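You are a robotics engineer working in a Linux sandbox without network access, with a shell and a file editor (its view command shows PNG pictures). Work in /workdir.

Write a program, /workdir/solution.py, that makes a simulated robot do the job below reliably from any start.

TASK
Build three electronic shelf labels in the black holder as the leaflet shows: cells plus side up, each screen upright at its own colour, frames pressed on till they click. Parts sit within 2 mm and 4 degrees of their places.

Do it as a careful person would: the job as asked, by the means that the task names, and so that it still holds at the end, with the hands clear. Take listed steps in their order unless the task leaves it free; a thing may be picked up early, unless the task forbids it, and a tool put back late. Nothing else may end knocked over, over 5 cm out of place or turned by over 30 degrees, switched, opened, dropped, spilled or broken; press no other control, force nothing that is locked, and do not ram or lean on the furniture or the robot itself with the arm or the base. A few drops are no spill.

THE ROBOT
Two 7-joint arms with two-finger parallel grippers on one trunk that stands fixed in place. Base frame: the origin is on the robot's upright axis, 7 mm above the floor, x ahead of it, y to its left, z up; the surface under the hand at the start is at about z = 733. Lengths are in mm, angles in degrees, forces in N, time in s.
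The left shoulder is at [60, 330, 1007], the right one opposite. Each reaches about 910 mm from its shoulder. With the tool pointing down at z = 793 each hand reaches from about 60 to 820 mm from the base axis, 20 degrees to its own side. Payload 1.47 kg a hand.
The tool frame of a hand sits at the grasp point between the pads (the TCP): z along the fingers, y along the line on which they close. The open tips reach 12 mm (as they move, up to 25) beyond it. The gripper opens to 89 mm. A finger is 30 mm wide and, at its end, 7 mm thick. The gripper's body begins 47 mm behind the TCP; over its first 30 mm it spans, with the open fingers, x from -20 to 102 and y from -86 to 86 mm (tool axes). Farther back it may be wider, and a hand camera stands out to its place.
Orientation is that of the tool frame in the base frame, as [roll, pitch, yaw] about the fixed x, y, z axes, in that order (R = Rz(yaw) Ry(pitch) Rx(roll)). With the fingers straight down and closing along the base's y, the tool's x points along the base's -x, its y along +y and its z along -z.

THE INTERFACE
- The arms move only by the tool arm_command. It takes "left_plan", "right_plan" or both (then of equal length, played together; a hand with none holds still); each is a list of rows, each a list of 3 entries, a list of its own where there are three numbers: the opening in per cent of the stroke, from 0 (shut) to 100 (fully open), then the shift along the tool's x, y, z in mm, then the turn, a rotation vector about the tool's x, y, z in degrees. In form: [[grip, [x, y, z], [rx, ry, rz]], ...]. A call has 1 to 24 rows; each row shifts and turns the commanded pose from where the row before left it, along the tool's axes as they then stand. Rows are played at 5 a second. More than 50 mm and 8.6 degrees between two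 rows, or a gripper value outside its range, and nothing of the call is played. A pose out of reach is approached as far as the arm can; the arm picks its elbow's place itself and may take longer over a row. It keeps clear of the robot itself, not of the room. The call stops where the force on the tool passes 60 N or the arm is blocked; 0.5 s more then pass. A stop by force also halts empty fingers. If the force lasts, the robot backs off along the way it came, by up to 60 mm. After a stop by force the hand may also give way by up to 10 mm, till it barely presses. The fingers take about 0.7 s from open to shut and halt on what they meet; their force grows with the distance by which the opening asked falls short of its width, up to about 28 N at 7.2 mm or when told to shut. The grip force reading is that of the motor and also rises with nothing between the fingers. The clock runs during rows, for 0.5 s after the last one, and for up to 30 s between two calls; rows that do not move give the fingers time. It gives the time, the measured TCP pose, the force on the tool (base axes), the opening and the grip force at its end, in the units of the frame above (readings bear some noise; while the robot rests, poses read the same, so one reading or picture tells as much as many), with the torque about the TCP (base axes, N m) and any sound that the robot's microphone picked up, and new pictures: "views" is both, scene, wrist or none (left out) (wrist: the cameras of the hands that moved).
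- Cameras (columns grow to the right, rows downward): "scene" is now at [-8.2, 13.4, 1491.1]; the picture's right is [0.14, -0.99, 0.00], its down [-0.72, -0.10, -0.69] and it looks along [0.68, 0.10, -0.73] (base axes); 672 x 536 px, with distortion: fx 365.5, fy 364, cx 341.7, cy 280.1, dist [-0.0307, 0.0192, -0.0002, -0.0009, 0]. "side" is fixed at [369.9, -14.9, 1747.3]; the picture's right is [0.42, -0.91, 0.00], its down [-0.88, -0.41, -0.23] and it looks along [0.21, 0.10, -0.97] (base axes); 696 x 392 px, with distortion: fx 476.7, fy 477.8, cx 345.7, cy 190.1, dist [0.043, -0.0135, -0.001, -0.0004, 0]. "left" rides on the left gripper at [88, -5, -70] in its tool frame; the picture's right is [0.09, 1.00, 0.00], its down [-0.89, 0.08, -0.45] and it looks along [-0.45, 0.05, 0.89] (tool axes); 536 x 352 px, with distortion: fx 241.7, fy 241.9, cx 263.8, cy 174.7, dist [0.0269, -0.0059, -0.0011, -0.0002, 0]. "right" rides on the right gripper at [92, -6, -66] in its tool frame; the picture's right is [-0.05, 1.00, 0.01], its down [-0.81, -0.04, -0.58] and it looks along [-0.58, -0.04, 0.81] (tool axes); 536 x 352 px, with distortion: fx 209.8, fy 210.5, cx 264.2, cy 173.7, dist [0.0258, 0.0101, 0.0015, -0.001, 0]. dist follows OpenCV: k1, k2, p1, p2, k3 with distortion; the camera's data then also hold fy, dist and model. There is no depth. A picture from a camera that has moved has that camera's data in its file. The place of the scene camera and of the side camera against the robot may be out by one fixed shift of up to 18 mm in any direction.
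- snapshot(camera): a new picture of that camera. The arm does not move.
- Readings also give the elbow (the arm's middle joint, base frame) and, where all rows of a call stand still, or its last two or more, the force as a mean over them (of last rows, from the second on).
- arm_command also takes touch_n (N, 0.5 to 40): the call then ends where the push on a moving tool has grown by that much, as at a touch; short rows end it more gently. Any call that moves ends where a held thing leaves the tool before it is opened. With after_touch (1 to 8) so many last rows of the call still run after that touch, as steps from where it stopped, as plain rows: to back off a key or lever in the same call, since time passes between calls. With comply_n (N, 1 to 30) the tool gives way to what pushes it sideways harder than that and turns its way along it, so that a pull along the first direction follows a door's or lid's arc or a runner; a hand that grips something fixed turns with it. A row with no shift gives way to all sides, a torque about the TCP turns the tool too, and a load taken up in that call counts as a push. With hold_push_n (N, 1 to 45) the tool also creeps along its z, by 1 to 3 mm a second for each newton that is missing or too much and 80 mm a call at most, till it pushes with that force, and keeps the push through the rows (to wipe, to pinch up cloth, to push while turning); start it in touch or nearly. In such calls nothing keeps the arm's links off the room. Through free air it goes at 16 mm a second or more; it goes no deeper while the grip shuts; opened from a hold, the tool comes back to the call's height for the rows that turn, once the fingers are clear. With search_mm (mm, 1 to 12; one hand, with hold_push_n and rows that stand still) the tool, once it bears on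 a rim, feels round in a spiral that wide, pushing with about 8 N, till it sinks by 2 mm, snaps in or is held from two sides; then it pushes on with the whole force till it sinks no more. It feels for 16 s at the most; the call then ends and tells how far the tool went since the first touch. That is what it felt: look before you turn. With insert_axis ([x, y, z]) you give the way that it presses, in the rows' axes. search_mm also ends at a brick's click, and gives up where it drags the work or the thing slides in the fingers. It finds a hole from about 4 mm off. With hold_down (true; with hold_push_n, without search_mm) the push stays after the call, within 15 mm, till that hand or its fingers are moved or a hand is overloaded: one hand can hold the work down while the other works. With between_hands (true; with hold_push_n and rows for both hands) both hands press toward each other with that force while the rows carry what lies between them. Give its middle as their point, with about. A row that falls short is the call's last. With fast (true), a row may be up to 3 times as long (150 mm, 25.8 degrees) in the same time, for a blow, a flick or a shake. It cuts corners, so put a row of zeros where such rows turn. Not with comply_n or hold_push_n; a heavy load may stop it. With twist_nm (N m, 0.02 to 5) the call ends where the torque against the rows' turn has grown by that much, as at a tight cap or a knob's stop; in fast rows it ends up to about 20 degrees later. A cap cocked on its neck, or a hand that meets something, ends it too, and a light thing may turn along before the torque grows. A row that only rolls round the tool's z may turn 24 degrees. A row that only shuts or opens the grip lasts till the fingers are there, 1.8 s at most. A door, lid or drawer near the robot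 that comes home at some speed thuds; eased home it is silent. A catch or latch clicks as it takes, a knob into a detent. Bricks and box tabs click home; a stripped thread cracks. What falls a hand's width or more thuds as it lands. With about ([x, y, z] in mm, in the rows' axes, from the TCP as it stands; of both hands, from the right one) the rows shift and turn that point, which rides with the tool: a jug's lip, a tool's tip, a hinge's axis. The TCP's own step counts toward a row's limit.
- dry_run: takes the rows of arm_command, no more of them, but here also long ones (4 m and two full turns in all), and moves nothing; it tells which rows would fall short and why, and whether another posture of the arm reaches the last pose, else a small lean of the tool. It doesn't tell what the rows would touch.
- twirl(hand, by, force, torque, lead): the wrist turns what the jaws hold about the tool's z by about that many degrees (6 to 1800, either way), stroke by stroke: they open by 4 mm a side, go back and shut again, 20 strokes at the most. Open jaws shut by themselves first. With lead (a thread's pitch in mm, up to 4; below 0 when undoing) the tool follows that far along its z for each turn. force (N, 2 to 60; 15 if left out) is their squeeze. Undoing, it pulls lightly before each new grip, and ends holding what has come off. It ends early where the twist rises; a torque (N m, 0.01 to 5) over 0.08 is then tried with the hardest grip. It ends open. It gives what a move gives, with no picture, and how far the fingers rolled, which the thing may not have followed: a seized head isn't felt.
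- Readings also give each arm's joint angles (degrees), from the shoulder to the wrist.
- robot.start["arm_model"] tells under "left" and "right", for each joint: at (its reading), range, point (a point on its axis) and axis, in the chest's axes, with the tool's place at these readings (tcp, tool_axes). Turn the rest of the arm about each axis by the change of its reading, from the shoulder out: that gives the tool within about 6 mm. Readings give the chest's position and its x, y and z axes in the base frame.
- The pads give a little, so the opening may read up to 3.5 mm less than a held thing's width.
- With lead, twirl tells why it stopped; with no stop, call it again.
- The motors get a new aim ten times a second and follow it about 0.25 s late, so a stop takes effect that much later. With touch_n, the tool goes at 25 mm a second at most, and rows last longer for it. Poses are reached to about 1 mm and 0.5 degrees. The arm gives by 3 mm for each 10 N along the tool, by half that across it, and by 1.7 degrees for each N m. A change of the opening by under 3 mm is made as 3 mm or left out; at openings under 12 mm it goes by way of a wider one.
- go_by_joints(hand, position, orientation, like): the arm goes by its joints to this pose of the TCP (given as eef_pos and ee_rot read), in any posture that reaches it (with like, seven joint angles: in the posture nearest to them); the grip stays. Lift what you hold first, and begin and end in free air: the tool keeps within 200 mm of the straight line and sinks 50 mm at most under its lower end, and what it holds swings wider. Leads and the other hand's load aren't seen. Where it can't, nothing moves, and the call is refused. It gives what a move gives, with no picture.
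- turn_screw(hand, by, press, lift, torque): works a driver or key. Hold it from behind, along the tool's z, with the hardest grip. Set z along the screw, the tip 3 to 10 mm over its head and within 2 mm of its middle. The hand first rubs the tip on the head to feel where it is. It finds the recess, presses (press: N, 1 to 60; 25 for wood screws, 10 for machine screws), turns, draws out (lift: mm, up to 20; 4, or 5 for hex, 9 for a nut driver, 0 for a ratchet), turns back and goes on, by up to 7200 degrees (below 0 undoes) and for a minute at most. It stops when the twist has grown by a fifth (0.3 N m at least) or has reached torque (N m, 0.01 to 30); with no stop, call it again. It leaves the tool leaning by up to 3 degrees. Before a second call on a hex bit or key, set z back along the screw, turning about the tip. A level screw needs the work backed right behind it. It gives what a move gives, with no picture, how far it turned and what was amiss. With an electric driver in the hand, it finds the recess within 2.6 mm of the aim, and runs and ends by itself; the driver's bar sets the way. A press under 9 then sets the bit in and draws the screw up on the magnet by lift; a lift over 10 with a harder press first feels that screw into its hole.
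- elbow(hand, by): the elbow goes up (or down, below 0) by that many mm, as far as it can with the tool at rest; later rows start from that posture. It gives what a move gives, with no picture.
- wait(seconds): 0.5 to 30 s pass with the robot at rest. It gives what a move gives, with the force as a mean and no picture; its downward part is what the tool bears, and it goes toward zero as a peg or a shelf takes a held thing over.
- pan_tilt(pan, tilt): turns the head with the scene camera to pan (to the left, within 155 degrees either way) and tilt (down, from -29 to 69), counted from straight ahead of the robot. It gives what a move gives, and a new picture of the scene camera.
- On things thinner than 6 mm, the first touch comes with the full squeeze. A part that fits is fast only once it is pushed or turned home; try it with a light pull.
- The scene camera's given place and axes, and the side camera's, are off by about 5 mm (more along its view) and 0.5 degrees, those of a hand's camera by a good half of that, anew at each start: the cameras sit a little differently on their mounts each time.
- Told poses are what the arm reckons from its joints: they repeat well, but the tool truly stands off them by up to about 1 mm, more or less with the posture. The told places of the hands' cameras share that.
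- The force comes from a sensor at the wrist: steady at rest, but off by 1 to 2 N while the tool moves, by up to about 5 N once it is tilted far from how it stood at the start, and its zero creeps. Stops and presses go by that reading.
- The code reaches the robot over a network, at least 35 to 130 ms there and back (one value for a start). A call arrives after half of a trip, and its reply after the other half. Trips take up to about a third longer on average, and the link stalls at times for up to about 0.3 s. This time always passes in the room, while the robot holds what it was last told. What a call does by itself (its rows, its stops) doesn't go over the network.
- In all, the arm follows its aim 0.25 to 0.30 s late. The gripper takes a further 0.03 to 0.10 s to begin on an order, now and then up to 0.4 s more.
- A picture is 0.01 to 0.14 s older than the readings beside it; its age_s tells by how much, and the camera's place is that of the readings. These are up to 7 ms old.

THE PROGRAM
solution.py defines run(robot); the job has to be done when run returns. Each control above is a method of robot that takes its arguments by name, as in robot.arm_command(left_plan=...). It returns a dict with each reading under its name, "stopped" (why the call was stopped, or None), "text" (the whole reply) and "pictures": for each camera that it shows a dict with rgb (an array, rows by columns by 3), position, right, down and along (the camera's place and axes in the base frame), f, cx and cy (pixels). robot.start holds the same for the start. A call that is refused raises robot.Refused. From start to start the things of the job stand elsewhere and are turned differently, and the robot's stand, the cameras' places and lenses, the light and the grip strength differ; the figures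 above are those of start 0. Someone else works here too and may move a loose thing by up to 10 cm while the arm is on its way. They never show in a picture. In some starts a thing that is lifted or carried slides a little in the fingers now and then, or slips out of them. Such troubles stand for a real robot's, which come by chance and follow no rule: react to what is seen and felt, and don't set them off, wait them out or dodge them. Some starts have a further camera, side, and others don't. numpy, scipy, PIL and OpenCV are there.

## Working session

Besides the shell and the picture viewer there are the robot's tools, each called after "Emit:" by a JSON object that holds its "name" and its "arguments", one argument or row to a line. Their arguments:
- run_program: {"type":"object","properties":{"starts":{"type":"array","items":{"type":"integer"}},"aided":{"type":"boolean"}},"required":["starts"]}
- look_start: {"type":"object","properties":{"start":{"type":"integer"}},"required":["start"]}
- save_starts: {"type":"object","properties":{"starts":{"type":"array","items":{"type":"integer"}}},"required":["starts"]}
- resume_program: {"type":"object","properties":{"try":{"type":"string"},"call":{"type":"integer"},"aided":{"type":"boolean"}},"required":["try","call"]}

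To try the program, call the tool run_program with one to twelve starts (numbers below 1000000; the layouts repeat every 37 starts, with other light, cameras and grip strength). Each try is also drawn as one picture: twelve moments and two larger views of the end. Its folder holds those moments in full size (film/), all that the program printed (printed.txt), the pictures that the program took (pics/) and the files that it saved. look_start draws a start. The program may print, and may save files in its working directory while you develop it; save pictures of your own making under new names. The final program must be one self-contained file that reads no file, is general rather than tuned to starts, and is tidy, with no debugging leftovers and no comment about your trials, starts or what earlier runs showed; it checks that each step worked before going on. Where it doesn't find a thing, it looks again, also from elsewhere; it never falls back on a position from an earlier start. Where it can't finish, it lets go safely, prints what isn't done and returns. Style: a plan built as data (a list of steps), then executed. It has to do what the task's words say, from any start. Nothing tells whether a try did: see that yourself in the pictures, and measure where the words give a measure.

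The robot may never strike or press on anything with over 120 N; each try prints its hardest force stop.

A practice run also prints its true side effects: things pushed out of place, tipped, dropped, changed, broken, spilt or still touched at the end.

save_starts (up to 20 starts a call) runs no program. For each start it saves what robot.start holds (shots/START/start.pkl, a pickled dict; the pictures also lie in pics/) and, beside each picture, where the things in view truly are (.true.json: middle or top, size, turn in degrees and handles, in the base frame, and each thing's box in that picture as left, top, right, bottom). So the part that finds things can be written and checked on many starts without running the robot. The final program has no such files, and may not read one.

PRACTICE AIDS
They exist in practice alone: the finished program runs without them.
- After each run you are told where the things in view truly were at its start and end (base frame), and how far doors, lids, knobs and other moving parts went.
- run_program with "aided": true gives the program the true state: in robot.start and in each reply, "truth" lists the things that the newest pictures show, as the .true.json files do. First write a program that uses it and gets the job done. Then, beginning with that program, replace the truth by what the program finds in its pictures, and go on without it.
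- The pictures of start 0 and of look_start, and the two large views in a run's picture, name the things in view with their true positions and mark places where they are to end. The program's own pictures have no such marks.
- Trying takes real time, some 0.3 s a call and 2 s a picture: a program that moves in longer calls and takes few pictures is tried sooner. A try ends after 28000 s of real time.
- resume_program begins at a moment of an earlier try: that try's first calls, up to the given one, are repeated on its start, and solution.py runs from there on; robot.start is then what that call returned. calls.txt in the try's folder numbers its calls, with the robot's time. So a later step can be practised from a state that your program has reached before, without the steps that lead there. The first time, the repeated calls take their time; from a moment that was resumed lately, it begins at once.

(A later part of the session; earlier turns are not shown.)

```bash
cd /workdir && ls && ls runs | tail -8 && wc -l src/*.py && for s in 1 4 5; do echo "== $s"; grep -E "SEATED|NOT|press|!" runs/016_start$s/log.txt | cut -c1-200; done
```

```text
cal.pkl
cal0.npy
final.py
geo.py
holders.pkl
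lv.py
mk.sh
pics
runs
shots
sol.py
solution.py
src
start0
t1.py
t10.py
t11.py
t12.py
t13.py
t14.py
t15.py
t16.py
t17.py
t2.py
t3.py
t4.py
t5.py
t6.py
t7.py
t8.py
t9.py
tr.py
v
vw.py
013_start5
014_start0
014_start42
014_start5
015_start42
016_start1
016_start4
016_start5
  124 src/a_base.py
   57 src/b_models.py
  228 src/c_vision.py
  179 src/d_hand.py
   66 src/e_route.py
  135 src/f_bench.py
  196 src/g_job.py
   36 src/h_plan.py
    1 src/hold.py
   15 src/m1.py
   92 src/m2.py
   12 src/m3.py
   30 src/x1.py
   27 src/x2.py
   34 src/x3.py
   51 src/x4.py
   44 src/xlib.py
   26 src/z_debug.py
 1353 total
== 1
    !  stopped in row 17 (left hand): the force on the tool changed by as much as was asked; the commanded pose now lies on the row's line, as far along as the tool got 57.30
    !  stopped in row 17 (right hand): the force on the tool changed by as much as was asked; the commanded pose now lies on the row's line, as far along as the tool got 93.10
  SEATED shell 0.92 [ 0.06  0.28 -0.84] [-0.37 -0.35 -0.19]
    !  stopped in row 11 (left hand): the force on the tool changed by as much as was asked; the commanded pose now lies on the row's line, as far along as the tool got 190.30
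  SEATED shell 0.90 [ 0.04  0.6  -0.8 ] [ 0.09 -0.39  0.2 ]
  SEATED shell 0.87 [ 0.21  0.78 -0.86] [-0.15 -0.34 -0.03]
  SEATED cell 0.94 [ 0.15  0.62 -0.3 ] [-0.16  0.4   0.  ]
  SEATED cell 0.94 [ 0.06  0.64 -0.59] [-0.61  1.4   0.  ]
  SEATED cell 0.96 [-0.45  0.51  1.59] [-0.28  0.71 -0.  ]
  SEATED cell 0.95 [0.01 0.97 1.3 ] [ 0.64  1.21 -0.  ]
  SEATED cell 0.95 [0.43 1.08 1.01] [ 0.23  0.05 -0.  ]
  SEATED cell 0.94 [ 0.31  0.55 -0.31] [ 0.42 -0.17 -0.  ]
    !  stopped in row 11 (left hand): the force on the tool changed by as much as was asked; the commanded pose now lies on the row's line, as far along as the tool got 458.20
  SEATED screen 0.75 [0.36 1.28 1.25] [-1.3   0.85 -0.59]
    !  stopped in row 11 (right hand): the force on the tool changed by as much as was asked; the commanded pose now lies on the row's line, as far along as the tool got 500.10
  SEATED screen 0.85 [0.2  1.75 0.77] [-0.14  0.5   0.01]
    !  stopped in row 11 (left hand): the force on the tool changed by as much as was asked; the commanded pose now lies on the row's line, as far along as the tool got 540.10
  SEATED screen 0.83 [0.57 0.98 0.94] [-4.54  3.19 -0.33]
    !  stopped in row 11 (left hand): the force on the tool changed by as much as was asked; the commanded pose now lies on the row's line, as far along as the tool got 580.50
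      press [-0.6  0.4 -0.2] [ 0.1 -0.3  2.4] 24.90
      press [-0.3  0.2 -0.3] [-0.7  0.7  6.7] 24.50
      press [-0.2  0.1 -0.3] [-0.1  0.2  8.7] 24.70
      press [-0.2  0.1 -0.3] [ 0.1 -0.1 12.3] 25.20
      press [ 0.   0.1 -0.4] [-1.   0.5 15.1] 25.20
      press [-0.1  0.1 -0.4] [ 0.4 -0.2 18.1] 24.90
      press [-0.1  0.  -0.5] [-0.7  0.4 21.2] 24.60
      press [ 0.   0.1 -0.5] [-1.3  1.4 24.9] 24.90
      press [-0.1  0.  -0.8] [-0.4  0.9 26.6] 25.00
      press [-0.4 -0.1 -1.1] [ 0.8  0.5 28.5] 24.10
      press [-0.5 -0.2 -1.8] [-0.3  0.8 31.2] 24.90
    ! snap None 596.70
      press [-1.1  0.3 -6.6] [ 1.9 -1.  27.4] 25.40
  SEATED frame 0.83 [ 0.01 -0.01 -0.98] [ 0.17  0.13 -0.21]
    !  stopped in row 10 (left hand): the force on the tool changed by as much as was asked; the commanded pose now lies on the row's line, as far along as the tool got 636.70
      press [-0.8  0.4 -0.2] [ 0.5 -0.7  2.7] 24.60
      press [-0.3  0.2 -0.4] [ 0.5 -0.4  5.1] 24.80
      press [ 0.   0.4 -0.3] [-1.   0.6  9.1] 24.80
      press [ 0.   0.3 -0.3] [ 0.7  0.7 10.9] 24.90
      press [ 0.   0.3 -0.4] [-0.6  0.6 14.5] 24.80
      press [ 0.   0.2 -0.4] [-0.2  0.9 16.7] 25.10
      press [-0.1  0.2 -0.4] [ 0.3  0.6 19.6] 24.70
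      press [ 0.   0.2 -0.5] [-0.5  0.3 21.6] 25.10
      press [ 0.   0.1 -0.7] [-1.7  1.6 25.2] 24.90
      press [-0.2  0.1 -1.3] [-0.7  0.9 26.5] 24.40
      press [-0.3  0.1 -1.4] [ 0.4 -0.1 28.3] 24.90
      press [-0.1  0.1 -2.1] [-0.4  0.1 31.2] 24.60
      press [-0.2  0.  -2.5] [-0.1  0.8 32.7] 24.60
  SEATED frame 0.96 [-0.39  0.34  0.58] [-0.03  0.12  0.25]
    !  stopped in row 9 (left hand): the force on the tool changed by as much as was asked; the commanded pose now lies on the row's line, as far along as the tool got 693.00
      press [ 0.   0.5 -0.1] [-0.2 -0.5  2.7] 24.30
      press [-0.1  0.5 -0.1] [-0.1  0.   6.1] 24.70
      press [-0.2  0.4 -0.1] [0.5 0.  8. ] 24.90
      press [-0.1  0.1 -0.2] [-0.5  0.9 11.4] 25.00
      press [-0.2  0.  -0.2] [ 0.3  0.1 13.2] 25.10
      press [-0.2  0.2 -0.3] [-0.3  0.  16.4] 24.30
      press [-0.1  0.1 -0.3] [-0.2  0.4 18.3] 24.50
      press [ 0.1  0.  -0.4] [-1.2  0.9 21.5] 25.00
      press [-0.1  0.2 -0.5] [ 0.9 -0.3 22.4] 25.40
      press [-0.2  0.1 -0.6] [ 0.   0.3 24.7] 24.70
      press [ 0.  -0.3 -0.8] [-0.5  0.5 27.8] 25.20
      press [-0.1 -0.2 -1.2] [ 0.2 -0.2 29.3] 25.90
    ! snap None 710.50
      press [ 0.   0.3 -4.9] [ 0.1  0.4 28.6] 24.50
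  SEATED frame 0.98 [-0.02  0.9  -0.8 ] [0.23 0.22 0.05]
== 4
    !  stopped in row 18 (left hand): the force on the tool changed by as much as was asked; the commanded pose now lies on the row's line, as far along as the tool got 107.30
    !  stopped in row 17 (right hand): the force on the tool changed by as much as was asked; the commanded pose now lies on the row's line, as far along as the tool got 144.30
    !  stopped in row 11 (left hand): the force on the tool changed by as much as was asked; the commanded pose now lies on the row's line, as far along as the tool got 207.00
  SEATED shell 0.94 [ 0.36  0.13 -0.72] [-0.34 -0.28  0.02]
    !  stopped in row 11 (left hand): the force on the tool changed by as much as was asked; the commanded pose now lies on the row's line, as far along as the tool got 243.60
  SEATED shell 0.92 [-0.35  0.48 -0.41] [-0.57 -0.41  0.07]
    !  stopped in row 11 (right hand): the force on the tool changed by as much as was asked; the commanded pose now lies on the row's line, as far along as the tool got 280.50
  SEATED shell 0.89 [-0.05  0.22  0.06] [-0.03 -0.33  0.17]
  SEATED cell 0.98 [0.28 0.05 0.77] [-0.69 -0.3  -0.  ]
  SEATED cell 0.98 [0.48 0.47 1.39] [-0.81  0.48  0.  ]
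  SEATED cell 0.95 [-0.16  0.48 -0.36] [-0.01 -0.54  0.  ]
  SEATED cell 0.96 [-0.05  0.43  0.63] [-0.7  -0.68  0.  ]
  SEATED cell 0.95 [0.53 0.22 0.25] [-1.67 -0.66 -0.  ]
  SEATED cell 0.95 [ 0.45  0.61 -0.65] [-1.63 -0.02 -0.  ]
    !  stopped in row 11 (left hand): the force on the tool changed by as much as was asked; the commanded pose now lies on the row's line, as far along as the tool got 497.30
  SEATED screen 0.78 [1.09 0.93 0.93] [ 0.13  0.95 -0.5 ]
    !  stopped in row 11 (left hand): the force on the tool changed by as much as was asked; the commanded pose now lies on the row's line, as far along as the tool got 528.90
  SEATED screen 0.76 [-0.23  0.82 -0.48] [-0.12 -1.64  0.08]
    !  stopped in row 11 (right hand): the force on the tool changed by as much as was asked; the commanded pose now lies on the row's line, as far along as the tool got 560.60
  SEATED screen 0.81 [-2.6  -0.18  1.29] [-0.62  2.19  0.2 ]
  NOT SEATED
    !  stopped in row 11 (left hand): the force on the tool changed by as much as was asked; the commanded pose now lies on the row's line, as far along as the tool got 595.90
      press [-0.4 -0.1  0. ] [0.5 0.3 2.5] 27.60
      press [-0.3 -0.2 -0.1] [-0.6  0.5  6. ] 28.50
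      press [-0.3 -0.2 -0.2] [ 0.2 -0.1  7.7] 27.30
      press [-0.4 -0.1 -0.2] [ 0.2  0.2 10.9] 27.20
      press [-0.3 -0.1 -0.2] [-0.8 -0.3 13.3] 28.00
      press [-0.2  0.  -0.3] [-1.3  0.  16.3] 28.10
      press [-0.2  0.  -0.3] [-1.1  0.2 18.2] 27.80
      press [-0.3 -0.1 -0.5] [ 1.1  0.7 20.3] 28.30
      press [-0.7  0.  -0.8] [ 0.   0.1 22.7] 27.60
      press [-0.6  0.  -1.2] [-1.4  0.3 25.3] 28.10
      press [-0.4 -0.2 -1.5] [-0.9  0.4 27.2] 27.20
      press [-0.4 -0.1 -1.9] [-0.5 -0.2 28.7] 27.70
      press [-0.2  0.2 -2.5] [-0.5  0.  31.3] 27.40
    ! snap None 613.10
      press [-1.1  0.1 -8.4] [ 2.2 -0.4 27. ] 28.30
  SEATED frame 0.93 [-0.    0.11 -0.66] [-0.1   0.04  0.14]
    !  stopped in row 11 (left hand): the force on the tool changed by as much as was asked; the commanded pose now lies on the row's line, as far along as the tool got 654.60
      press [-0.6 -0.3 -0.1] [ 0.3 -0.1  2.3] 28.20
      press [-0.6 -0.3 -0.1] [ 0.2 -0.3  5.3] 27.10
      press [-0.3 -0.3 -0.1] [-0.4  0.   7.6] 28.00
      press [-0.3 -0.2 -0.1] [-0.1 -0.6 10.3] 27.90
      press [-0.4 -0.2 -0.2] [ 0.4 -0.3 12.1] 27.80
      press [-0.1 -0.3 -0.2] [-0.8  0.2 15.4] 27.40
      press [-0.4 -0.2 -0.2] [ 1.5 -0.9 16.9] 28.20
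      press [ 0.  -0.4 -0.3] [-1.9  0.8 20.7] 27.90
      press [ 0.  -0.6 -0.2] [ 0.5  0.  21.9] 27.80
      press [-0.1 -0.5 -0.5] [ 0.9 -0.3 24.6] 27.90
      press [-0.3 -0.5 -1.4] [ 0.3  0.1 26.2] 27.60
      press [-0.1 -0.6 -2. ] [-1.5  0.7 29. ] 27.90
      press [-0.4 -0.5 -2.2] [ 1.2 -0.4 30.2] 28.20
      press [-0.1 -0.4 -2.9] [-1.1  0.2 32.1] 28.30
  SEATED frame 0.98 [-0.18  0.11  0.79] [-0.28 -0.01  0.11]
    !  stopped in row 10 (right hand): the force on the tool changed by as much as was asked; the commanded pose now lies on the row's line, as far along as the tool got 711.00
      press [-0.5  0.   0. ] [0.8 0.  2.4] 28.10
      press [-0.5 -0.1 -0.1] [0.1 0.1 4.8] 28.00
      press [-0.3  0.2 -0.2] [-0.5 -0.2  7.1] 27.40
      press [-0.4  0.1 -0.4] [0.1 0.1 9.4] 27.90
      press [-0.6 -0.2 -0.8] [ 0.9  0.3 10.3] 28.20
      press [-0.5 -0.1 -1. ] [-0.1 -0.3 12.8] 27.40
      press [-0.4  0.  -1.1] [ 0.4 -0.4 14. ] 28.00
      press [-0.2  0.  -1.3] [-0.7 -0.5 16.8] 27.70
      press [ 0.   0.1 -1.5] [-0.1 -0.5 18.4] 28.40
      press [-0.2  0.  -1.6] [ 0.4  0.5 19.9] 28.10
      press [ 0.   0.  -1.9] [-0.8  0.1 22.3] 27.50
      press [-0.5 -0.1 -2.3] [ 1.   0.2 23.6] 28.10
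      press [-0.6 -0.2 -2.7] [ 0.4  0.1 25.7] 28.00
      press [-0.6 -0.2 -3.3] [-0.3 -0.7 27.1] 27.80
    !  stopped in row 3 (right hand): the arm was blocked; the commanded pose is now the measured one 729.90
  SEATED frame 0.98 [-0.28  0.13  1.51] [-0.43  1.09  0.83]
== 5
    !  stopped in row 18 (left hand): the force on the tool changed by as much as was asked; the commanded pose now lies on the row's line, as far along as the tool got 56.60
    !  stopped in row 17 (right hand): the force on the tool changed by as much as was asked; the commanded pose now lies on the row's line, as far along as the tool got 90.50
    !  stopped in row 11 (left hand): the force on the tool changed by as much as was asked; the commanded pose now lies on the row's line, as far along as the tool got 159.10
  SEATED shell 0.98 [0.34 0.55 0.19] [-0.59  0.11 -0.15]
    !  stopped in row 8 (left hand): the force on the tool changed by as much as was asked; the commanded pose now lies on the row's line, as far along as the tool got 197.70
  SEATED shell 0.97 [0.18 0.4  0.04] [-0.4   0.05 -0.18]
    !  stopped in row 11 (right hand): the force on the tool changed by as much as was asked; the commanded pose now lies on the row's line, as far along as the tool got 239.50
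  SEATED shell 0.97 [ 0.04  0.87 -0.41] [-0.37  0.18 -0.02]
  SEATED cell 0.95 [0.37 0.24 0.1 ] [ 3.47 -0.58 -0.  ]
  SEATED cell 0.94 [ 0.48  0.1  -0.6 ] [1.61 0.08 0.  ]
  SEATED cell 0.95 [ 0.19  0.39 -0.56] [-1.21 -0.39 -0.  ]
  SEATED cell 0.96 [0.5  0.38 1.19] [ 0.53  1.13 -0.  ]
  SEATED cell 0.95 [ 0.06  1.26 -0.72] [-0.15  0.25  0.  ]
  SEATED cell 0.95 [-0.44  0.82 -1.09] [-0.1   0.34 -0.  ]
    !  stopped in row 11 (left hand): the force on the tool changed by as much as was asked; the commanded pose now lies on the row's line, as far along as the tool got 469.50
  SEATED screen 0.89 [0.81 1.13 1.64] [ 1.54  2.68 -0.56]
    !  stopped in row 11 (right hand): the force on the tool changed by as much as was asked; the commanded pose now lies on the row's line, as far along as the tool got 502.60
  SEATED screen 0.78 [-0.37  1.16  0.31] [ 0.78 -1.24 -0.25]
    !  stopped in row 11 (right hand): the force on the tool changed by as much as was asked; the commanded pose now lies on the row's line, as far along as the tool got 535.80
  SEATED screen 0.76 [-0.12  1.25 -1.01] [-0.44  1.02 -0.14]
    !  stopped in row 11 (left hand): the force on the tool changed by as much as was asked; the commanded pose now lies on the row's line, as far along as the tool got 579.80
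      press [ 0.  -0.1 -0.1] [-0.9  0.5  2.2] 27.80
      press [ 0.2  0.2 -1.1] [-0.4 -0.5  5. ] 27.80
    ! snap None 584.90
      press [-0.5  0.4 -2.3] [ 0.5 -0.9  5.8] 27.70
  SEATED frame 0.80 [0.19 0.77 0.14] [-1.07 -0.16 -0.33]
    !  stopped in row 8 (right hand): the force on the tool changed by as much as was asked; the commanded pose now lies on the row's line, as far along as the tool got 618.70
  SEATED frame 0.84 [-0.95  0.16  0.24] [ 0.56  0.02 -0.35]
    !  stopped in row 10 (right hand): the force on the tool changed by as much as was asked; the commanded pose now lies on the row's line, as far along as the tool got 659.90
      press [-0.2  0.  -0.9] [1.5 0.4 1.4] 27.60
      press [-0.2  0.2 -1.1] [-0.2 -0.2  5.6] 27.90
    ! snap None 665.10
      press [-0.6  0.2 -2. ] [0.5 0.4 6.9] 28.10
  SEATED frame 0.88 [ 0.58  1.09 -0.71] [-0.67  0.21 -0.1 ]
```

```bash
cd /workdir && cat src/a_base.py src/b_models.py src/c_vision.py
```

```text
"""Build three electronic shelf labels in the black holder.

The hands work leaning forward: that lengthens their reach, makes the hand
cameras look down, and lets the low corners of the fingers (the "nip") hold
flat parts by their upper edge. Parts are found and measured by fitting edge
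models to the pictures. Lengths are in mm, angles in degrees, forces in N.
"""
from collections import namedtuple
from itertools import product

import cv2
import numpy as np
from scipy import fft
from scipy.ndimage import gaussian_filter, gaussian_filter1d, maximum_filter
from scipy.optimize import least_squares, linear_sum_assignment
from scipy.spatial.transform import Rotation

UP = np.array([0.0, 0.0, 1.0])


class Setback(Exception):
    """Something did not go as planned; the step looks again and retries."""


# ---------------------------------------------------------------- geometry

def turn(vector):
    return Rotation.from_rotvec(vector, degrees=True).as_matrix()


def turn_vector(matrix):
    return Rotation.from_matrix(matrix).as_rotvec(degrees=True)


def spin(angle):
    cos, sin = np.cos(np.radians(angle)), np.sin(np.radians(angle))
    return np.array([[cos, -sin, 0], [sin, cos, 0], [0, 0, 1]])


def toward(heading):
    return spin(heading)[:, 0]


def heading_of(vector):
    return float(np.degrees(np.arctan2(vector[1], vector[0])))


def wrap(angle, period=360.0):
    return (angle + period / 2) % period - period / 2


def apart(a, b):
    """Distance of two points as seen from above."""
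    return float(np.hypot(a[0] - b[0], a[1] - b[1]))


class Pose:
    """A position with three axes."""

    def __init__(self, at, axes=np.eye(3)):
        self.at, self.axes = np.array(at, float), np.array(axes, float)

    def __call__(self, points):
        return np.asarray(points, float) @ self.axes.T + self.at

    def __matmul__(self, other):
        return Pose(self(other.at), self.axes @ other.axes)

    def inverse(self):
        return Pose(-self.at @ self.axes, self.axes.T)

    def shifted(self, by):
        return Pose(self.at + by, self.axes)

    def spun(self, angle):
        return Pose(self.at, self.axes @ spin(angle))

    def levelled(self):
        return Pose(self.at, spin(self.yaw))

    @property
    def yaw(self):
        return heading_of(self.axes[:, 0])

    @property
    def tilt(self):
        return float(np.degrees(np.arccos(np.clip(self.axes[2, 2], -1, 1))))


# ---------------------------------------------------------------- the hand's shape

STROKE = 88.7
FINGER_HALF_WIDTH = 15.0


def tip_length(opening):
    """How far the finger tips stand beyond the TCP; they swing on 55 mm links."""
    return np.sqrt(55.0 ** 2 - (35.5 - (STROKE - opening) / 2) ** 2) - 29.7


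def leaning(heading, lean):
    """Tool axes with the camera toward heading and the tips leaning that way."""
    return spin(heading) @ np.diag([1.0, -1.0, -1.0]) @ turn([0, lean, 0])


def nip(opening):
    """The point between the fingers' low corners, in the tool's axes."""
    return np.array([-FINGER_HALF_WIDTH, 0, tip_length(opening)])


def nip_at(point, heading, lean, opening):
    """The tool pose that puts the nip at this point."""
    axes = leaning(heading, lean)
    return Pose(point - axes @ nip(opening), axes)


def tool_heading(tool):
    return heading_of(tool.axes[:, 1]) + 90


def tool_pose(reading, side):
    axes = Rotation.from_euler('xyz', reading[side + '_ee_rot'], degrees=True).as_matrix()
    return Pose(reading[side + '_eef_pos'], axes)


# ---------------------------------------------------------------- the parts' shapes
# Proportions only: all are multiplied by the scale measured on the holder.
# A part's origin is the middle of its top face (for the shell: of its deck).

LIGHT, DARK, YELLOW, ANY, RED_LINE = range(5)
BAY_PITCH = 95.2
POCKET_OFFSET = 14.3
STRIP_OFFSET = -35.0


def edge(start, end, z, cue, weight=1.0):
    """Rows of point, outward normal, cue and weight; the inside lies to the left."""
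    start, end = np.array(start, float), np.array(end, float)
    length = np.linalg.norm(end - start)
    along = (end - start) / length
    count = max(1, round(length / 4))
    return [[*(start + along * length * (i + 0.5) / count), z, along[1], -along[0], 0, cue, weight]
            for i in range(count)]


def rectangle(x, y, width, depth, z, cue, weight=1.0, hole=False):
    corners = [(x + sx * width / 2, y + sy * depth / 2) for sx, sy in ((-1, -1), (1, -1), (1, 1), (-1, 1))]
    if hole:
        corners.reverse()
    return [row for i in range(4) for row in edge(corners[i - 1], corners[i], z, cue, weight)]


def circle(x, radius, z, cue, weight=1.0):
    return [[x + radius * np.cos(a), radius * np.sin(a), z, np.cos(a), np.sin(a), 0, cue, weight]
            for a in np.arange(20) * np.pi / 10]


Shape = namedtuple('Shape', 'name length width height period edges')

STRIP = Shape('strip', 80.4, 15.4, 0.0, 180, np.array(rectangle(0, 0, 80.4, 15.4, 0, LIGHT)))
HOLDER = Shape('holder', 295.0, 79.0, 8.0, 360, np.array(
    [row for bay in (-1, 0, 1) for row in rectangle(bay * BAY_PITCH, STRIP_OFFSET, 80.4, 15.4, 0, LIGHT)]
    + edge((147.5, -44), (147.5, -14), 0, DARK) + edge((147.5, 14), (147.5, 35), 0, DARK)
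    + edge((-147.5, 35), (-147.5, 14), 0, DARK) + edge((-147.5, -14), (-147.5, -44), 0, DARK)
    + edge((147.5, 35), (-147.5, 35), 0, DARK, 0.5)))
SHELL = Shape('shell', 74.0, 42.0, 8.4, 180, np.array(
    rectangle(0, 0, 74, 42, 0, ANY, 0.5)
    + [row for x in (-POCKET_OFFSET, POCKET_OFFSET)
       for row in rectangle(x, 0, 4.6, 15.8, -5, YELLOW) + circle(x, 12.9, -0.5, ANY, 0.15)]))
CELL = Shape('cell', 24.5, 24.5, 5.0, 0, np.array(
    circle(0, 8.75, 0, RED_LINE) + circle(0, 12.25, -0.5, ANY, 0.1)))
SCREEN = Shape('screen', 60.0, 30.0, 5.0, 360, np.array(
    rectangle(0, -3.8, 55.6, 18.1, 0, LIGHT) + rectangle(0, 0, 60, 30, 0, DARK, 0.3)))
FRAME = Shape('frame', 74.0, 42.0, 8.2, 180, np.array(
    rectangle(0, 0, 73.6, 41.7, -0.2, LIGHT) + rectangle(0, 0, 55.2, 25.1, -1.7, LIGHT, hole=True)))


def corners(shape, pose, scale, margin=1.0):
    """The corners of the box that holds a part."""
    half = np.array([shape.length, shape.width]) * scale / 2 + margin
    return pose([(*half * signs, z) for signs in product((-1, 1), (-1, 1)) for z in (0, -shape.height * scale)])

# ---------------------------------------------------------------- seeing

class View:
    """One picture with its camera. mount corrects the camera's told place and turn."""

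    def __init__(self, picture, mount=np.zeros(6), tool=None, opening=STROKE):
        self.rgb = np.asarray(picture['rgb'], np.float32)
        u, _, vt = np.linalg.svd(np.array([picture[k] for k in ('right', 'down', 'along')], float).T)
        self.told = Pose(picture['position'], u @ vt)
        self.camera = self.told @ Pose(mount[:3], turn(mount[3:]))
        self.focal = np.array([picture['f'], picture.get('fy', picture['f'])])
        self.centre = np.array([picture['cx'], picture['cy']])
        self.dist = np.array(picture.get('dist', np.zeros(5)), float)
        self.tool = tool
        self.clear = np.zeros(self.rgb.shape[:2], np.float32)
        self.clear[2:-2, 2:-2] = 1
        if tool is not None:
            self._hide_fingers(opening)

    def _hide_fingers(self, opening):
        tip = tip_length(opening)
        for side in (-1, 1):
            self.hide(self.tool([(x, side * (opening / 2 + y), z) for x in (-17, 17)
                                 for y, z in ((-0.5, tip), (9, tip), (-0.5, -35), (22, -35))]))

    def hide(self, points):
        """Disregard what lies behind the body that these points span."""
        cv2.fillConvexPoly(self.clear, cv2.convexHull(np.round(self.project(points)).astype(np.int32)), 0)

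    def project(self, points):
        local = (points - self.camera.at) @ self.camera.axes
        depth = np.maximum(local[..., 2], 1.0)
        x, y = local[..., 0] / depth, local[..., 1] / depth
        k1, k2, p1, p2, k3 = self.dist
        r2 = np.minimum(x * x + y * y, 3.0)
        gain = 1 + r2 * (k1 + r2 * (k2 + r2 * k3))
        cross = 2 * np.clip(x * y, -3, 3)
        bent = np.stack([x * gain + p1 * cross + p2 * (r2 + 2 * np.minimum(x * x, 3)),
                         y * gain + p2 * cross + p1 * (r2 + 2 * np.minimum(y * y, 3))], -1)
        return bent * self.focal + self.centre

    def sample(self, points):
        """Colours at a 2D array of points, and whether each is in plain view."""
        where = self.project(points).astype(np.float32)
        colours = cv2.remap(self.rgb, where, None, cv2.INTER_CUBIC, borderMode=cv2.BORDER_REPLICATE)
        return np.maximum(colours, 0), cv2.remap(self.clear, where, None, cv2.INTER_LINEAR) > 0.99

    def pixel_size(self, point):
        return max(float((point - self.camera.at) @ self.camera.axes[:, 2]), 50.0) / self.focal[0]


def cues(colours):
    """Lightness, yellowness and redness."""
    r, g, b = np.moveaxis(colours + 8, -1, 0)
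    return r, 2 * (r - b) / (r + b), 2 * (r - g) / (r + g)


def trace_edges(view, shape, pose, scale, reach):
    """Search across each model edge; give the pixels found, their trust and visibility."""
    points = pose(shape.edges[:, :3] * scale)
    normals = shape.edges[:, 3:6] @ pose.axes.T
    tangents = np.cross(pose.axes[:, 2], normals)
    pixel = view.pixel_size(pose.at)
    step, margin = pixel / 4, 10
    half = int(max(reach, 1.5 * pixel) / step) + 1
    offsets = np.arange(-half - margin, half + margin + 1) * step
    lines = points[:, None] + offsets[:, None] * normals[:, None]
    samples = [view.sample(lines + aside * tangents[:, None]) for aside in (-1.1, -0.55, 0, 0.55, 1.1)]
    visible = samples[2][1][:, half + margin - 7:half + margin + 8].all(1)
    visible &= (shape.edges[:, 6] != DARK) | (((view.camera.at - points) * normals).sum(1) < 0)
    light, yellow, red = cues(np.mean([colours for colours, _ in samples], 0))
    light = light / light.mean(1, keepdims=True)
    light, yellow = (-8 * gaussian_filter1d(c, 3.0, order=1) for c in (light, yellow))
    answers = np.array([light, -light, yellow, np.hypot(light, yellow), -50 * gaussian_filter1d(red, 4.0, order=2)])
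    rows = np.arange(len(points))
    answer = answers[shape.edges[:, 6].astype(int), rows][:, margin:-margin]
    best = answer.argmax(1)
    inner = np.clip(best, 1, 2 * half - 1)
    before, peak, after = (answer[rows, inner + k] for k in (-1, 0, 1))
    shift = (inner - half + np.clip((after - before) / np.maximum(4 * peak - 2 * (before + after), 1e-9), -1, 1)) * step
    strength = np.maximum(peak, 0) * (best == inner) * visible
    return view.project(points + shift[:, None] * normals), strength ** 2 / (strength ** 2 + 0.05 ** 2), visible


Fit = namedtuple('Fit', 'pose scale quality support')
LEVEL = (5, 5, 8, 0, 0, 5)
FREE = (5, 5, 8, 8, 8, 5)


def fit(view, shape, guess, scale, freedom=LEVEL, reach=3.0, scale_freedom=0.0):
    """Refine a pose on the picture's edges. freedom: how far it may be off along and about x, y, z."""
    spread = np.array([*freedom, scale_freedom], float)
    loose = np.flatnonzero(spread)
    weights = shape.edges[:, 7]
    glare = np.array([0.3, -0.3, 0.3, 0, 0])[shape.edges[:, 6].astype(int)]

    def unpack(values):
        change = np.zeros(7)
        change[loose] = values * spread[loose]
        return guess @ Pose(change[:3], turn(change[3:6])), scale + change[6]

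    def pixels(values, along=0.0):
        pose, size = unpack(values)
        return view.project(pose(shape.edges[:, :3] * size + along * np.cross(UP, shape.edges[:, 3:6])))

    solved = np.zeros(len(loose) + 1)
    for span, tolerance in ((reach, reach), (reach, 1.5), (reach * 0.6, 0.8), (1.3, 0.4), (1.0, 0.3)):
        values = solved[:-1]
        found, trust, visible = trace_edges(view, shape, *unpack(values), span)
        here = pixels(values)
        tangent = pixels(values, 0.5) - here
        across = tangent[:, ::-1] * (-1, 1) / np.maximum(np.linalg.norm(tangent, axis=1, keepdims=True), 1e-9)
        slopes = np.array([((pixels(values + 1e-3 * unit) - here) * across).sum(1) / 1e-3
                           for unit in np.eye(len(loose))] + [glare]).T
        wanted = ((found - here) * across).sum(1) + slopes[:, :-1] @ values
        for _ in range(6):
            miss = wanted - slopes @ solved
            weighted = slopes.T * (weights * trust / (1 + (miss / tolerance) ** 2) ** 2 / 0.3 ** 2)
            solved = np.linalg.solve(weighted @ slopes + np.eye(len(solved)), weighted @ wanted)
    agreed = weights * trust / (1 + (miss / 0.7) ** 4)
    pose, size = unpack(solved[:-1])
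    fit.debug = (miss, trust, solved[-1] * 0.3)  #D
    return Fit(pose, size, agreed.sum() / max(weights @ visible, 0.4 * weights.sum()), agreed.sum() / weights.sum())


def edge_fields(colours):
    """For each cue, the edges' outward normals as complex numbers (squared where they have no sign)."""
    def unit(field, floor):
        return field / np.hypot(abs(field), floor)

    light, yellow, red = cues(colours)
    light, yellow = (-gaussian_filter(c, 0.9, (1, 0)) - 1j * gaussian_filter(c, 0.9, (0, 1))
                     for c in (np.log(light), yellow))
    ridge = gaussian_filter(red, 1.1, (0, 2)) - gaussian_filter(red, 1.1, (2, 0)) - 2j * gaussian_filter(red, 1.1, (1, 1))
    return (unit(light, 0.03), unit(-light, 0.03), unit(yellow, 0.03),
            unit(light ** 2 + yellow ** 2, 0.0006), unit(ridge, 0.01))


def rough_poses(view, shape, middle, extent, scale, count):
    """The level poses within extent of middle at which the shape's edges match best."""
    step = 1.2 if shape is CELL else 1.6
    size = fft.next_fast_len(int(2 * (extent + 50) / step))
    ticks = (np.arange(size) - size / 2) * step
    grid = middle + np.stack(np.broadcast_arrays(ticks[:, None], ticks, 0), -1)
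    colours, visible = view.sample(grid)
    fields = edge_fields(colours)
    spectra = {cue: fft.fft2((fields[cue] * visible).astype(np.complex64)) for cue in set(shape.edges[:, 6].astype(int))}
    best, best_yaw = np.zeros((size, size)), np.zeros((size, size))
    for yaw in np.arange(0, max(shape.period, 1), 6):
        total = 0
        for cue, spectrum in spectra.items():
            edges = shape.edges[shape.edges[:, 6] == cue]
            cells = np.round(-edges[:, :3] @ spin(yaw).T * scale / step).astype(int)
            normals = (edges[:, 3] - 1j * edges[:, 4]) * np.exp(-1j * np.radians(yaw))
            kernel = np.zeros((size, size), np.complex64)
            np.add.at(kernel, (cells[:, 0], cells[:, 1]), edges[:, 7] * normals ** (1 if cue < ANY else 2))
            total = total + spectrum * fft.fft2(kernel)
        score = fft.ifft2(total).real / shape.edges[:, 7].sum()
        best_yaw[score > best] = yaw
        best = np.maximum(best, score)
    peaks = (best == maximum_filter(best, int(16 / step))) & (best > 0.2) & (np.hypot(ticks[:, None], ticks) < extent)
    order = np.argsort(-best[peaks])[:count]
    return [Pose(at, spin(yaw)) for at, yaw in zip(grid[peaks][order], best_yaw[peaks][order])]


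def patch(view, pose, scale, xs, ys):
    """The colours of a rectangle on a part's top."""
    points = np.stack(np.broadcast_arrays(np.linspace(*xs, 40)[:, None], np.linspace(*ys, 8), 0), -1)
    return view.sample(pose(points * scale))[0].reshape(-1, 3)


def colour_of(colours):
    _, yellow, red = cues(np.median(colours, 0))
    return 'red' if red > 0.45 else 'yellow' if yellow > 0.42 else 'white'


def screen_colour(view, pose, scale):
    return colour_of(patch(view, pose, scale, (-25, -3), (1.3, 3.5)))


def upright(view, found):
    """A screen's fit, turned so that the dark header is on its +y side."""
    header, panel = (patch(view, found.pose, found.scale, (-27, 27), ys)[:, 0].mean() for ys in ((6, 12), (-12, -6)))
    return found if header < panel else fit(view, SCREEN, found.pose.spun(180), found.scale)


def search(view, shape, middle, extent, scale, count=8):
    """Fits of the shape around middle, best first."""
    fits = [fit(view, shape, pose, scale, (5, 5, 12, 0, 0, 5))
            for pose in rough_poses(view, shape, middle, extent, scale, count)]
    if shape is SCREEN:
        fits = [upright(view, found) for found in fits]
    return sorted(fits, key=lambda found: -found.quality)


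def search_holder(view, middle):
    """The best fit of the holder, grown from any of its strips."""
    fits = []
    for scale in (0.92, 1.0, 1.08):
        for pose in rough_poses(view, STRIP, middle, 330, scale, 4):
            strip = fit(view, STRIP, pose, scale, (5, 5, 0, 0, 0, 5), 4, 0.06)
            axes = spin(wrap(strip.pose.yaw - heading_of(pose.at) + 90, 180) + heading_of(pose.at) - 90)
            for bay in (-1, 0, 1) if strip.quality > 0.6 else ():
                guess = Pose(strip.pose.at - axes @ (bay * BAY_PITCH, STRIP_OFFSET, 0) * strip.scale, axes)
                fits.append(fit(view, HOLDER, guess, strip.scale, (5, 5, 0, 0, 0, 2), 4, 0.03))
    return max(fits, key=lambda found: found.support, default=None)


def solve_mount(sightings, plate_height):
    """Camera mount, holder pose and scale from (told camera, holder fit) pairs and the felt plate height."""
    first = sightings[0][1]

    def unpack(values):
        return values[:6], Pose(first.pose.at + values[6:9], spin(first.pose.yaw + values[9])), first.scale + values[10]

    def misses(values):
        mount, holder, scale = unpack(values)
        found = [mount / (3, 3, 5, 0.3, 0.3, 0.3)]
        if plate_height is not None:
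            found.append([(holder.at[2] - plate_height) / 0.2])
        for camera, seen in sightings:
            relative = camera.inverse() @ seen.pose
            pose = camera @ Pose(mount[:3], turn(mount[3:])) @ Pose(relative.at * scale / seen.scale, relative.axes)
            found += [(pose.at - holder.at) / 0.5, turn_vector(holder.axes.T @ pose.axes)[1:] / (0.2, 0.1)]
        return np.concatenate(found)

    return unpack(least_squares(misses, np.zeros(11), loss='soft_l1', f_scale=2).x)
```

```bash
cd /workdir && cat src/d_hand.py src/e_route.py
```

```text
# ---------------------------------------------------------------- moving

WRIST_OFFSET = (76.0, 247.0)
WRIST_RANGE = (170.0, 638.0)
REST_POSTURE = (-15, -19, -4, 121, -1, 77, -19)
STILL = [0.0, 0.0, 0.0]


class Hand:
    """One arm. aim is the pose that the robot's next rows start from."""

    def __init__(self, robot, side):
        self.robot, self.side = robot, side
        self.outward = 1 if side == 'left' else -1
        chest = Pose(robot.start['chest position'], np.transpose(robot.start['chest axes']))
        self.shoulder = chest(robot.start['arm_model'][side]['point'][0])
        self.rest = Pose(self.shoulder + (360, 130 * self.outward, 50), leaning(0, 0))
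        self.reading = robot.start
        self.aim = self.pose
        self.lens = self.pose.inverse()(robot.start['pictures'][side]['position'])
        self.asked_opening = min(self.opening, STROKE)
        self.mount = np.zeros(6)
        self.sounds = []

    @property
    def pose(self):
        return tool_pose(self.reading, self.side)

    @property
    def opening(self):
        return self.reading[self.side + '_opening']

    @property
    def force(self):
        return np.array(self.reading[self.side + '_wrist_force'])

    def stretch(self, pose):
        """Distance from shoulder to wrist with the tool at this pose."""
        arm = pose.at - WRIST_OFFSET[1] * pose.axes[:, 2] - self.shoulder
        axial = arm @ pose.axes[:, 2]
        return float(np.hypot(np.sqrt(max(arm @ arm - axial ** 2, 0)) - WRIST_OFFSET[0], axial))

    def bearing(self, pose):
        return heading_of(pose.at - self.shoulder)

    def twist(self, pose):
        """Roughly the last joint's angle at this pose."""
        return wrap(tool_heading(pose) - self.bearing(pose))

    def within_reach(self, pose):
        """The pose, drawn in or pushed out as far as the arm needs."""
        outward = toward(self.bearing(pose))
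        for _ in range(200):
            stretch = self.stretch(pose)
            if WRIST_RANGE[0] <= stretch <= WRIST_RANGE[1]:
                break
            pose = pose.shifted(outward * (3 if stretch < WRIST_RANGE[0] else -3))
        return pose

    def lens_at(self, point, heading, lean=30):
        """The tool pose that brings the camera as near to this point as it can come."""
        axes = leaning(heading, lean)
        return self.within_reach(Pose(point - axes @ self.lens, axes))

    def overhead(self, pose):
        """The pose raised to the height at which the hand travels over everything."""
        return self.within_reach(pose.shifted(UP * max(self.rest.at[2] - 70 - pose.at[2], 0)))

    def _row(self, shift=STILL, rotation=STILL):
        return [100 * self.asked_opening / STROKE, list(shift), list(rotation)]

    def _rows(self, goals, step, angle_step=8.0):
        rows, last = [], self.aim
        for goal in goals:
            start = last
            swing = self.twist(goal) - self.twist(start) + wrap(self.bearing(goal) - self.bearing(start))
            if abs(wrap(swing)) < 10:
                swing = wrap(swing)
            nod = turn_vector((spin(swing) @ start.axes).T @ goal.axes)
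            count = 1 + int(max(np.linalg.norm(goal.at - start.at) / step, (abs(swing) + np.linalg.norm(nod)) / angle_step))
            for share in np.arange(1, count + 1) / count:
                pose = Pose(start.at + share * (goal.at - start.at), spin(share * swing) @ start.axes @ turn(share * nod))
                change, last = last.inverse() @ pose, pose
                rows.append(self._row(change.at.tolist(), turn_vector(change.axes).tolist()))
        return rows

    def _play(self, rows, **options):
        for first in range(0, len(rows), 24):
            self.reading = self.robot.arm_command(**{self.side + '_plan': rows[first:first + 24]}, **options)
            self.sounds.append(self.reading.get('heard') or '')
            if self.sounds[-1] or (self.reading['stopped'] and 'touch' not in self.reading['stopped']): note('    !', self.sounds[-1], self.reading['stopped'], self.reading['time_s'])  #D
            if self.reading['stopped']:
                self.aim = self.pose
                return False
        return True

    def can_follow(self, goals):
        reply = self.robot.dry_run(**{self.side + '_plan': self._rows(goals, 1000, 60)[:24]})
        if self.side + ' hand would fall short' in reply: note('    dry', reply[self.side + ' hand would fall short'][:150])  #D
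        return self.side + ' hand would fall short' not in reply

    def try_move(self, *goals, step=40.0, **options):
        """Pass through the goals; False if the hand was stopped or fell short."""
        if not self._play(self._rows(goals, step), **options):
            return False
        goal = goals[-1]
        miss, skew = self.pose.at - goal.at, turn_vector(self.pose.axes @ goal.axes.T)
        arrived = np.linalg.norm(miss) < 5
        share = 0.3 if np.linalg.norm(miss) < 1.5 else 1.0
        self.aim = Pose(goal.at + share * miss, turn(share * skew) @ goal.axes)
        if share == 1: note('    off', miss, skew, self.reading[self.side + '_joint angles'])  #D
        return arrived

    def move(self, *goals, **options):
        if not self.try_move(*goals, **options):
            raise Setback(self.reading['stopped'] or f'the {self.side} hand fell short')

    def settle(self, goal, tolerance):
        """Every move ends a little off; hop until one ends close to the goal."""
        for hop in range(12):
            if np.linalg.norm((self.pose.at - goal.at) * (1, 1, 0.4)) < tolerance * (1 + hop / 12):
                return
            self.move(goal.shifted(3 * UP), goal, step=3.5)

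    def feel_down(self, goal, force=3.0):
        """Sink slowly till the hand or its load touches; how far above the goal that is."""
        self.try_move(goal, step=1.0, touch_n=force)
        return self.pose.at[2] - goal.at[2]

    def press(self, limit, travel):
        """Push down until a click, the force limit or the travel's end; True at a click.

        Under load the arm strains outward, so each stroke also steers the sideways force out.
        """
        self.pause(3)
        start, idle, heard = self.pose, self.force, len(self.sounds)
        stroke = -2.5 * (UP + 0.3 * toward(self.bearing(start)))
        for _ in range(24):
            drift = self.pose.at - start.at
            goal = self.aim.shifted(stroke + (0.4 * (self.force - idle) - 0.3 * drift) * (1, 1, 0))
            if not self._play(self._rows([goal], 3) + [self._row()] * 2):
                break
            self.aim = goal
            note('      press', self.pose.at - start.at, self.force - idle, self.reading[self.side + '_finger_force'])  #D
            if is_click(self.sounds[heard:]) or self.force[2] - idle[2] > limit or start.at[2] - self.pose.at[2] > travel:
                break
        relaxed = Pose(self.pose.at, start.axes)
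        if self._play(self._rows([relaxed], 6)):
            self.aim = relaxed
        return is_click(self.sounds[heard:])

    def pause(self, rows=2):
        self._play([self._row()] * rows)

    def set_opening(self, opening):
        self.asked_opening = float(np.clip(opening, 0, STROKE))
        self.pause()

    def look(self):
        self.pause(1)
        picture = self.robot.snapshot(camera=self.side)['pictures'][self.side]
        return View(picture, self.mount, self.pose, self.opening)

    def retire(self):
        """Go to the resting place, and undo the joints' drift toward their limits there."""
        above = self.overhead(self.aim)
        wound = max(abs(self.twist(above)), abs(self.reading[self.side + '_joint angles'][6])) > 110
        self.try_move(self.aim.shifted(25 * UP), above, Pose(self.rest.at, above.axes) if wound else self.rest)
        drift = np.abs(np.subtract(self.reading[self.side + '_joint angles'], REST_POSTURE)).max()
        if drift > 20 and self.pose.at[2] > self.rest.at[2] - 80:
            angles = Rotation.from_matrix(self.rest.axes).as_euler('xyz', degrees=True)
            self.reading = self.robot.go_by_joints(hand=self.side, position=self.rest.at.tolist(),
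                                                   orientation=angles.tolist(), like=list(REST_POSTURE))
            self.aim = self.pose


def is_click(sounds):
    return any('snap' in sound or 'click' in sound for sound in sounds)


# ---------------------------------------------------------------- choosing how to carry

Leg = namedtuple('Leg', 'cost hand grip width start end')
GRIP_DEPTH = {'shell': 5.5, 'cell': 4.2, 'screen': 3.5, 'frame': 5.5}
LEANS = (0, 10, 15, 20, 25, 30, 35, 42)
USUAL_LEAN = 20
STOPOVER_COST = 8.0


def grip_pose(shape, width, lean):
    """The tool in a part's axes, with the pads' patches of contact centred on the part."""
    depth, slope = GRIP_DEPTH[shape.name], np.radians(lean)
    along = np.linspace(0, 2 * FINGER_HALF_WIDTH, 31)
    setback = np.average(along, weights=np.maximum(depth - along * np.sin(slope), 0)) * np.cos(slope)
    if shape is CELL:
        setback = max(setback, 2.6)
    return nip_at(np.array([0, -setback, -depth]), 90, lean, width)


def stand_off(tool, rise):
    """The pose behind and above, from which the camera has a clear view of what the tool would take."""
    return tool.shifted(rise * UP - 50 * toward(tool_heading(tool)))


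def strain(hand, tool):
    """How awkward this pose is for the arm; infinite if it is out of reach."""
    far, near, twist = hand.stretch(tool.shifted(15 * UP)), hand.stretch(stand_off(tool, 25)), abs(hand.twist(tool))
    if far > WRIST_RANGE[1] or near < WRIST_RANGE[0] or twist > 155:
        return np.inf
    return (max(far - 590, 0) / 25) ** 2 + (max(250 - near, 0) / 45) ** 2 + (twist / 110) ** 2


def legs(hands, shape, scale, start, ends, crosswise=False):
    """All ways to take a part from start to one of the ends in one grasp, cheapest first."""
    found = []
    sides = (0,) if shape is CELL else (0, 90, 180, 270) if crosswise else (0, 180)
    for hand, lean, side in product(hands, LEANS, sides):
        width = scale * (shape.width if side % 180 else shape.length)
        grip = Pose(STILL, spin(side)) @ grip_pose(shape, width, lean)
        cost = ((lean - USUAL_LEAN) / 12) ** 2 + (3 if side % 180 else 0)
        chosen = []
        for poses, may_flip in (([start], False), (ends, shape.period == 180)):
            turns = {0: 0, -15: 0.5, 15: 0.5, -30: 2, 30: 2} if shape is CELL else {0: 0, 180: 0} if may_flip else {0: 0}
            price, pose = min(((strain(hand, pose.spun(angle) @ grip) + extra, pose.spun(angle))
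                               for pose in poses for angle, extra in turns.items()), key=lambda pair: pair[0])
            cost += price
            chosen.append(pose)
            if np.isinf(cost):
                break
        else:
            found.append(Leg(cost, hand, grip, width, *chosen))
    return sorted(found, key=lambda leg: leg.cost)


def stopover_legs(hands, shape, scale, start, seat, spots):
    """First legs to a spot where the part can be set down and grasped anew, cheapest first."""
    found = []
    for spot, angle in product(spots, range(0, 360, 30)):
        stop = Pose(spot, spin(start.yaw + angle))
        onward = legs(hands, shape, scale, stop, [seat])
        if onward and (angle or apart(spot, start.at) > 20):
            extra = STOPOVER_COST + onward[0].cost + abs(wrap(angle, 180)) / 45
            found += [leg._replace(cost=leg.cost + extra) for leg in legs(hands, shape, scale, start, [stop], True)[:2]]
    return sorted(found, key=lambda leg: leg.cost)
```

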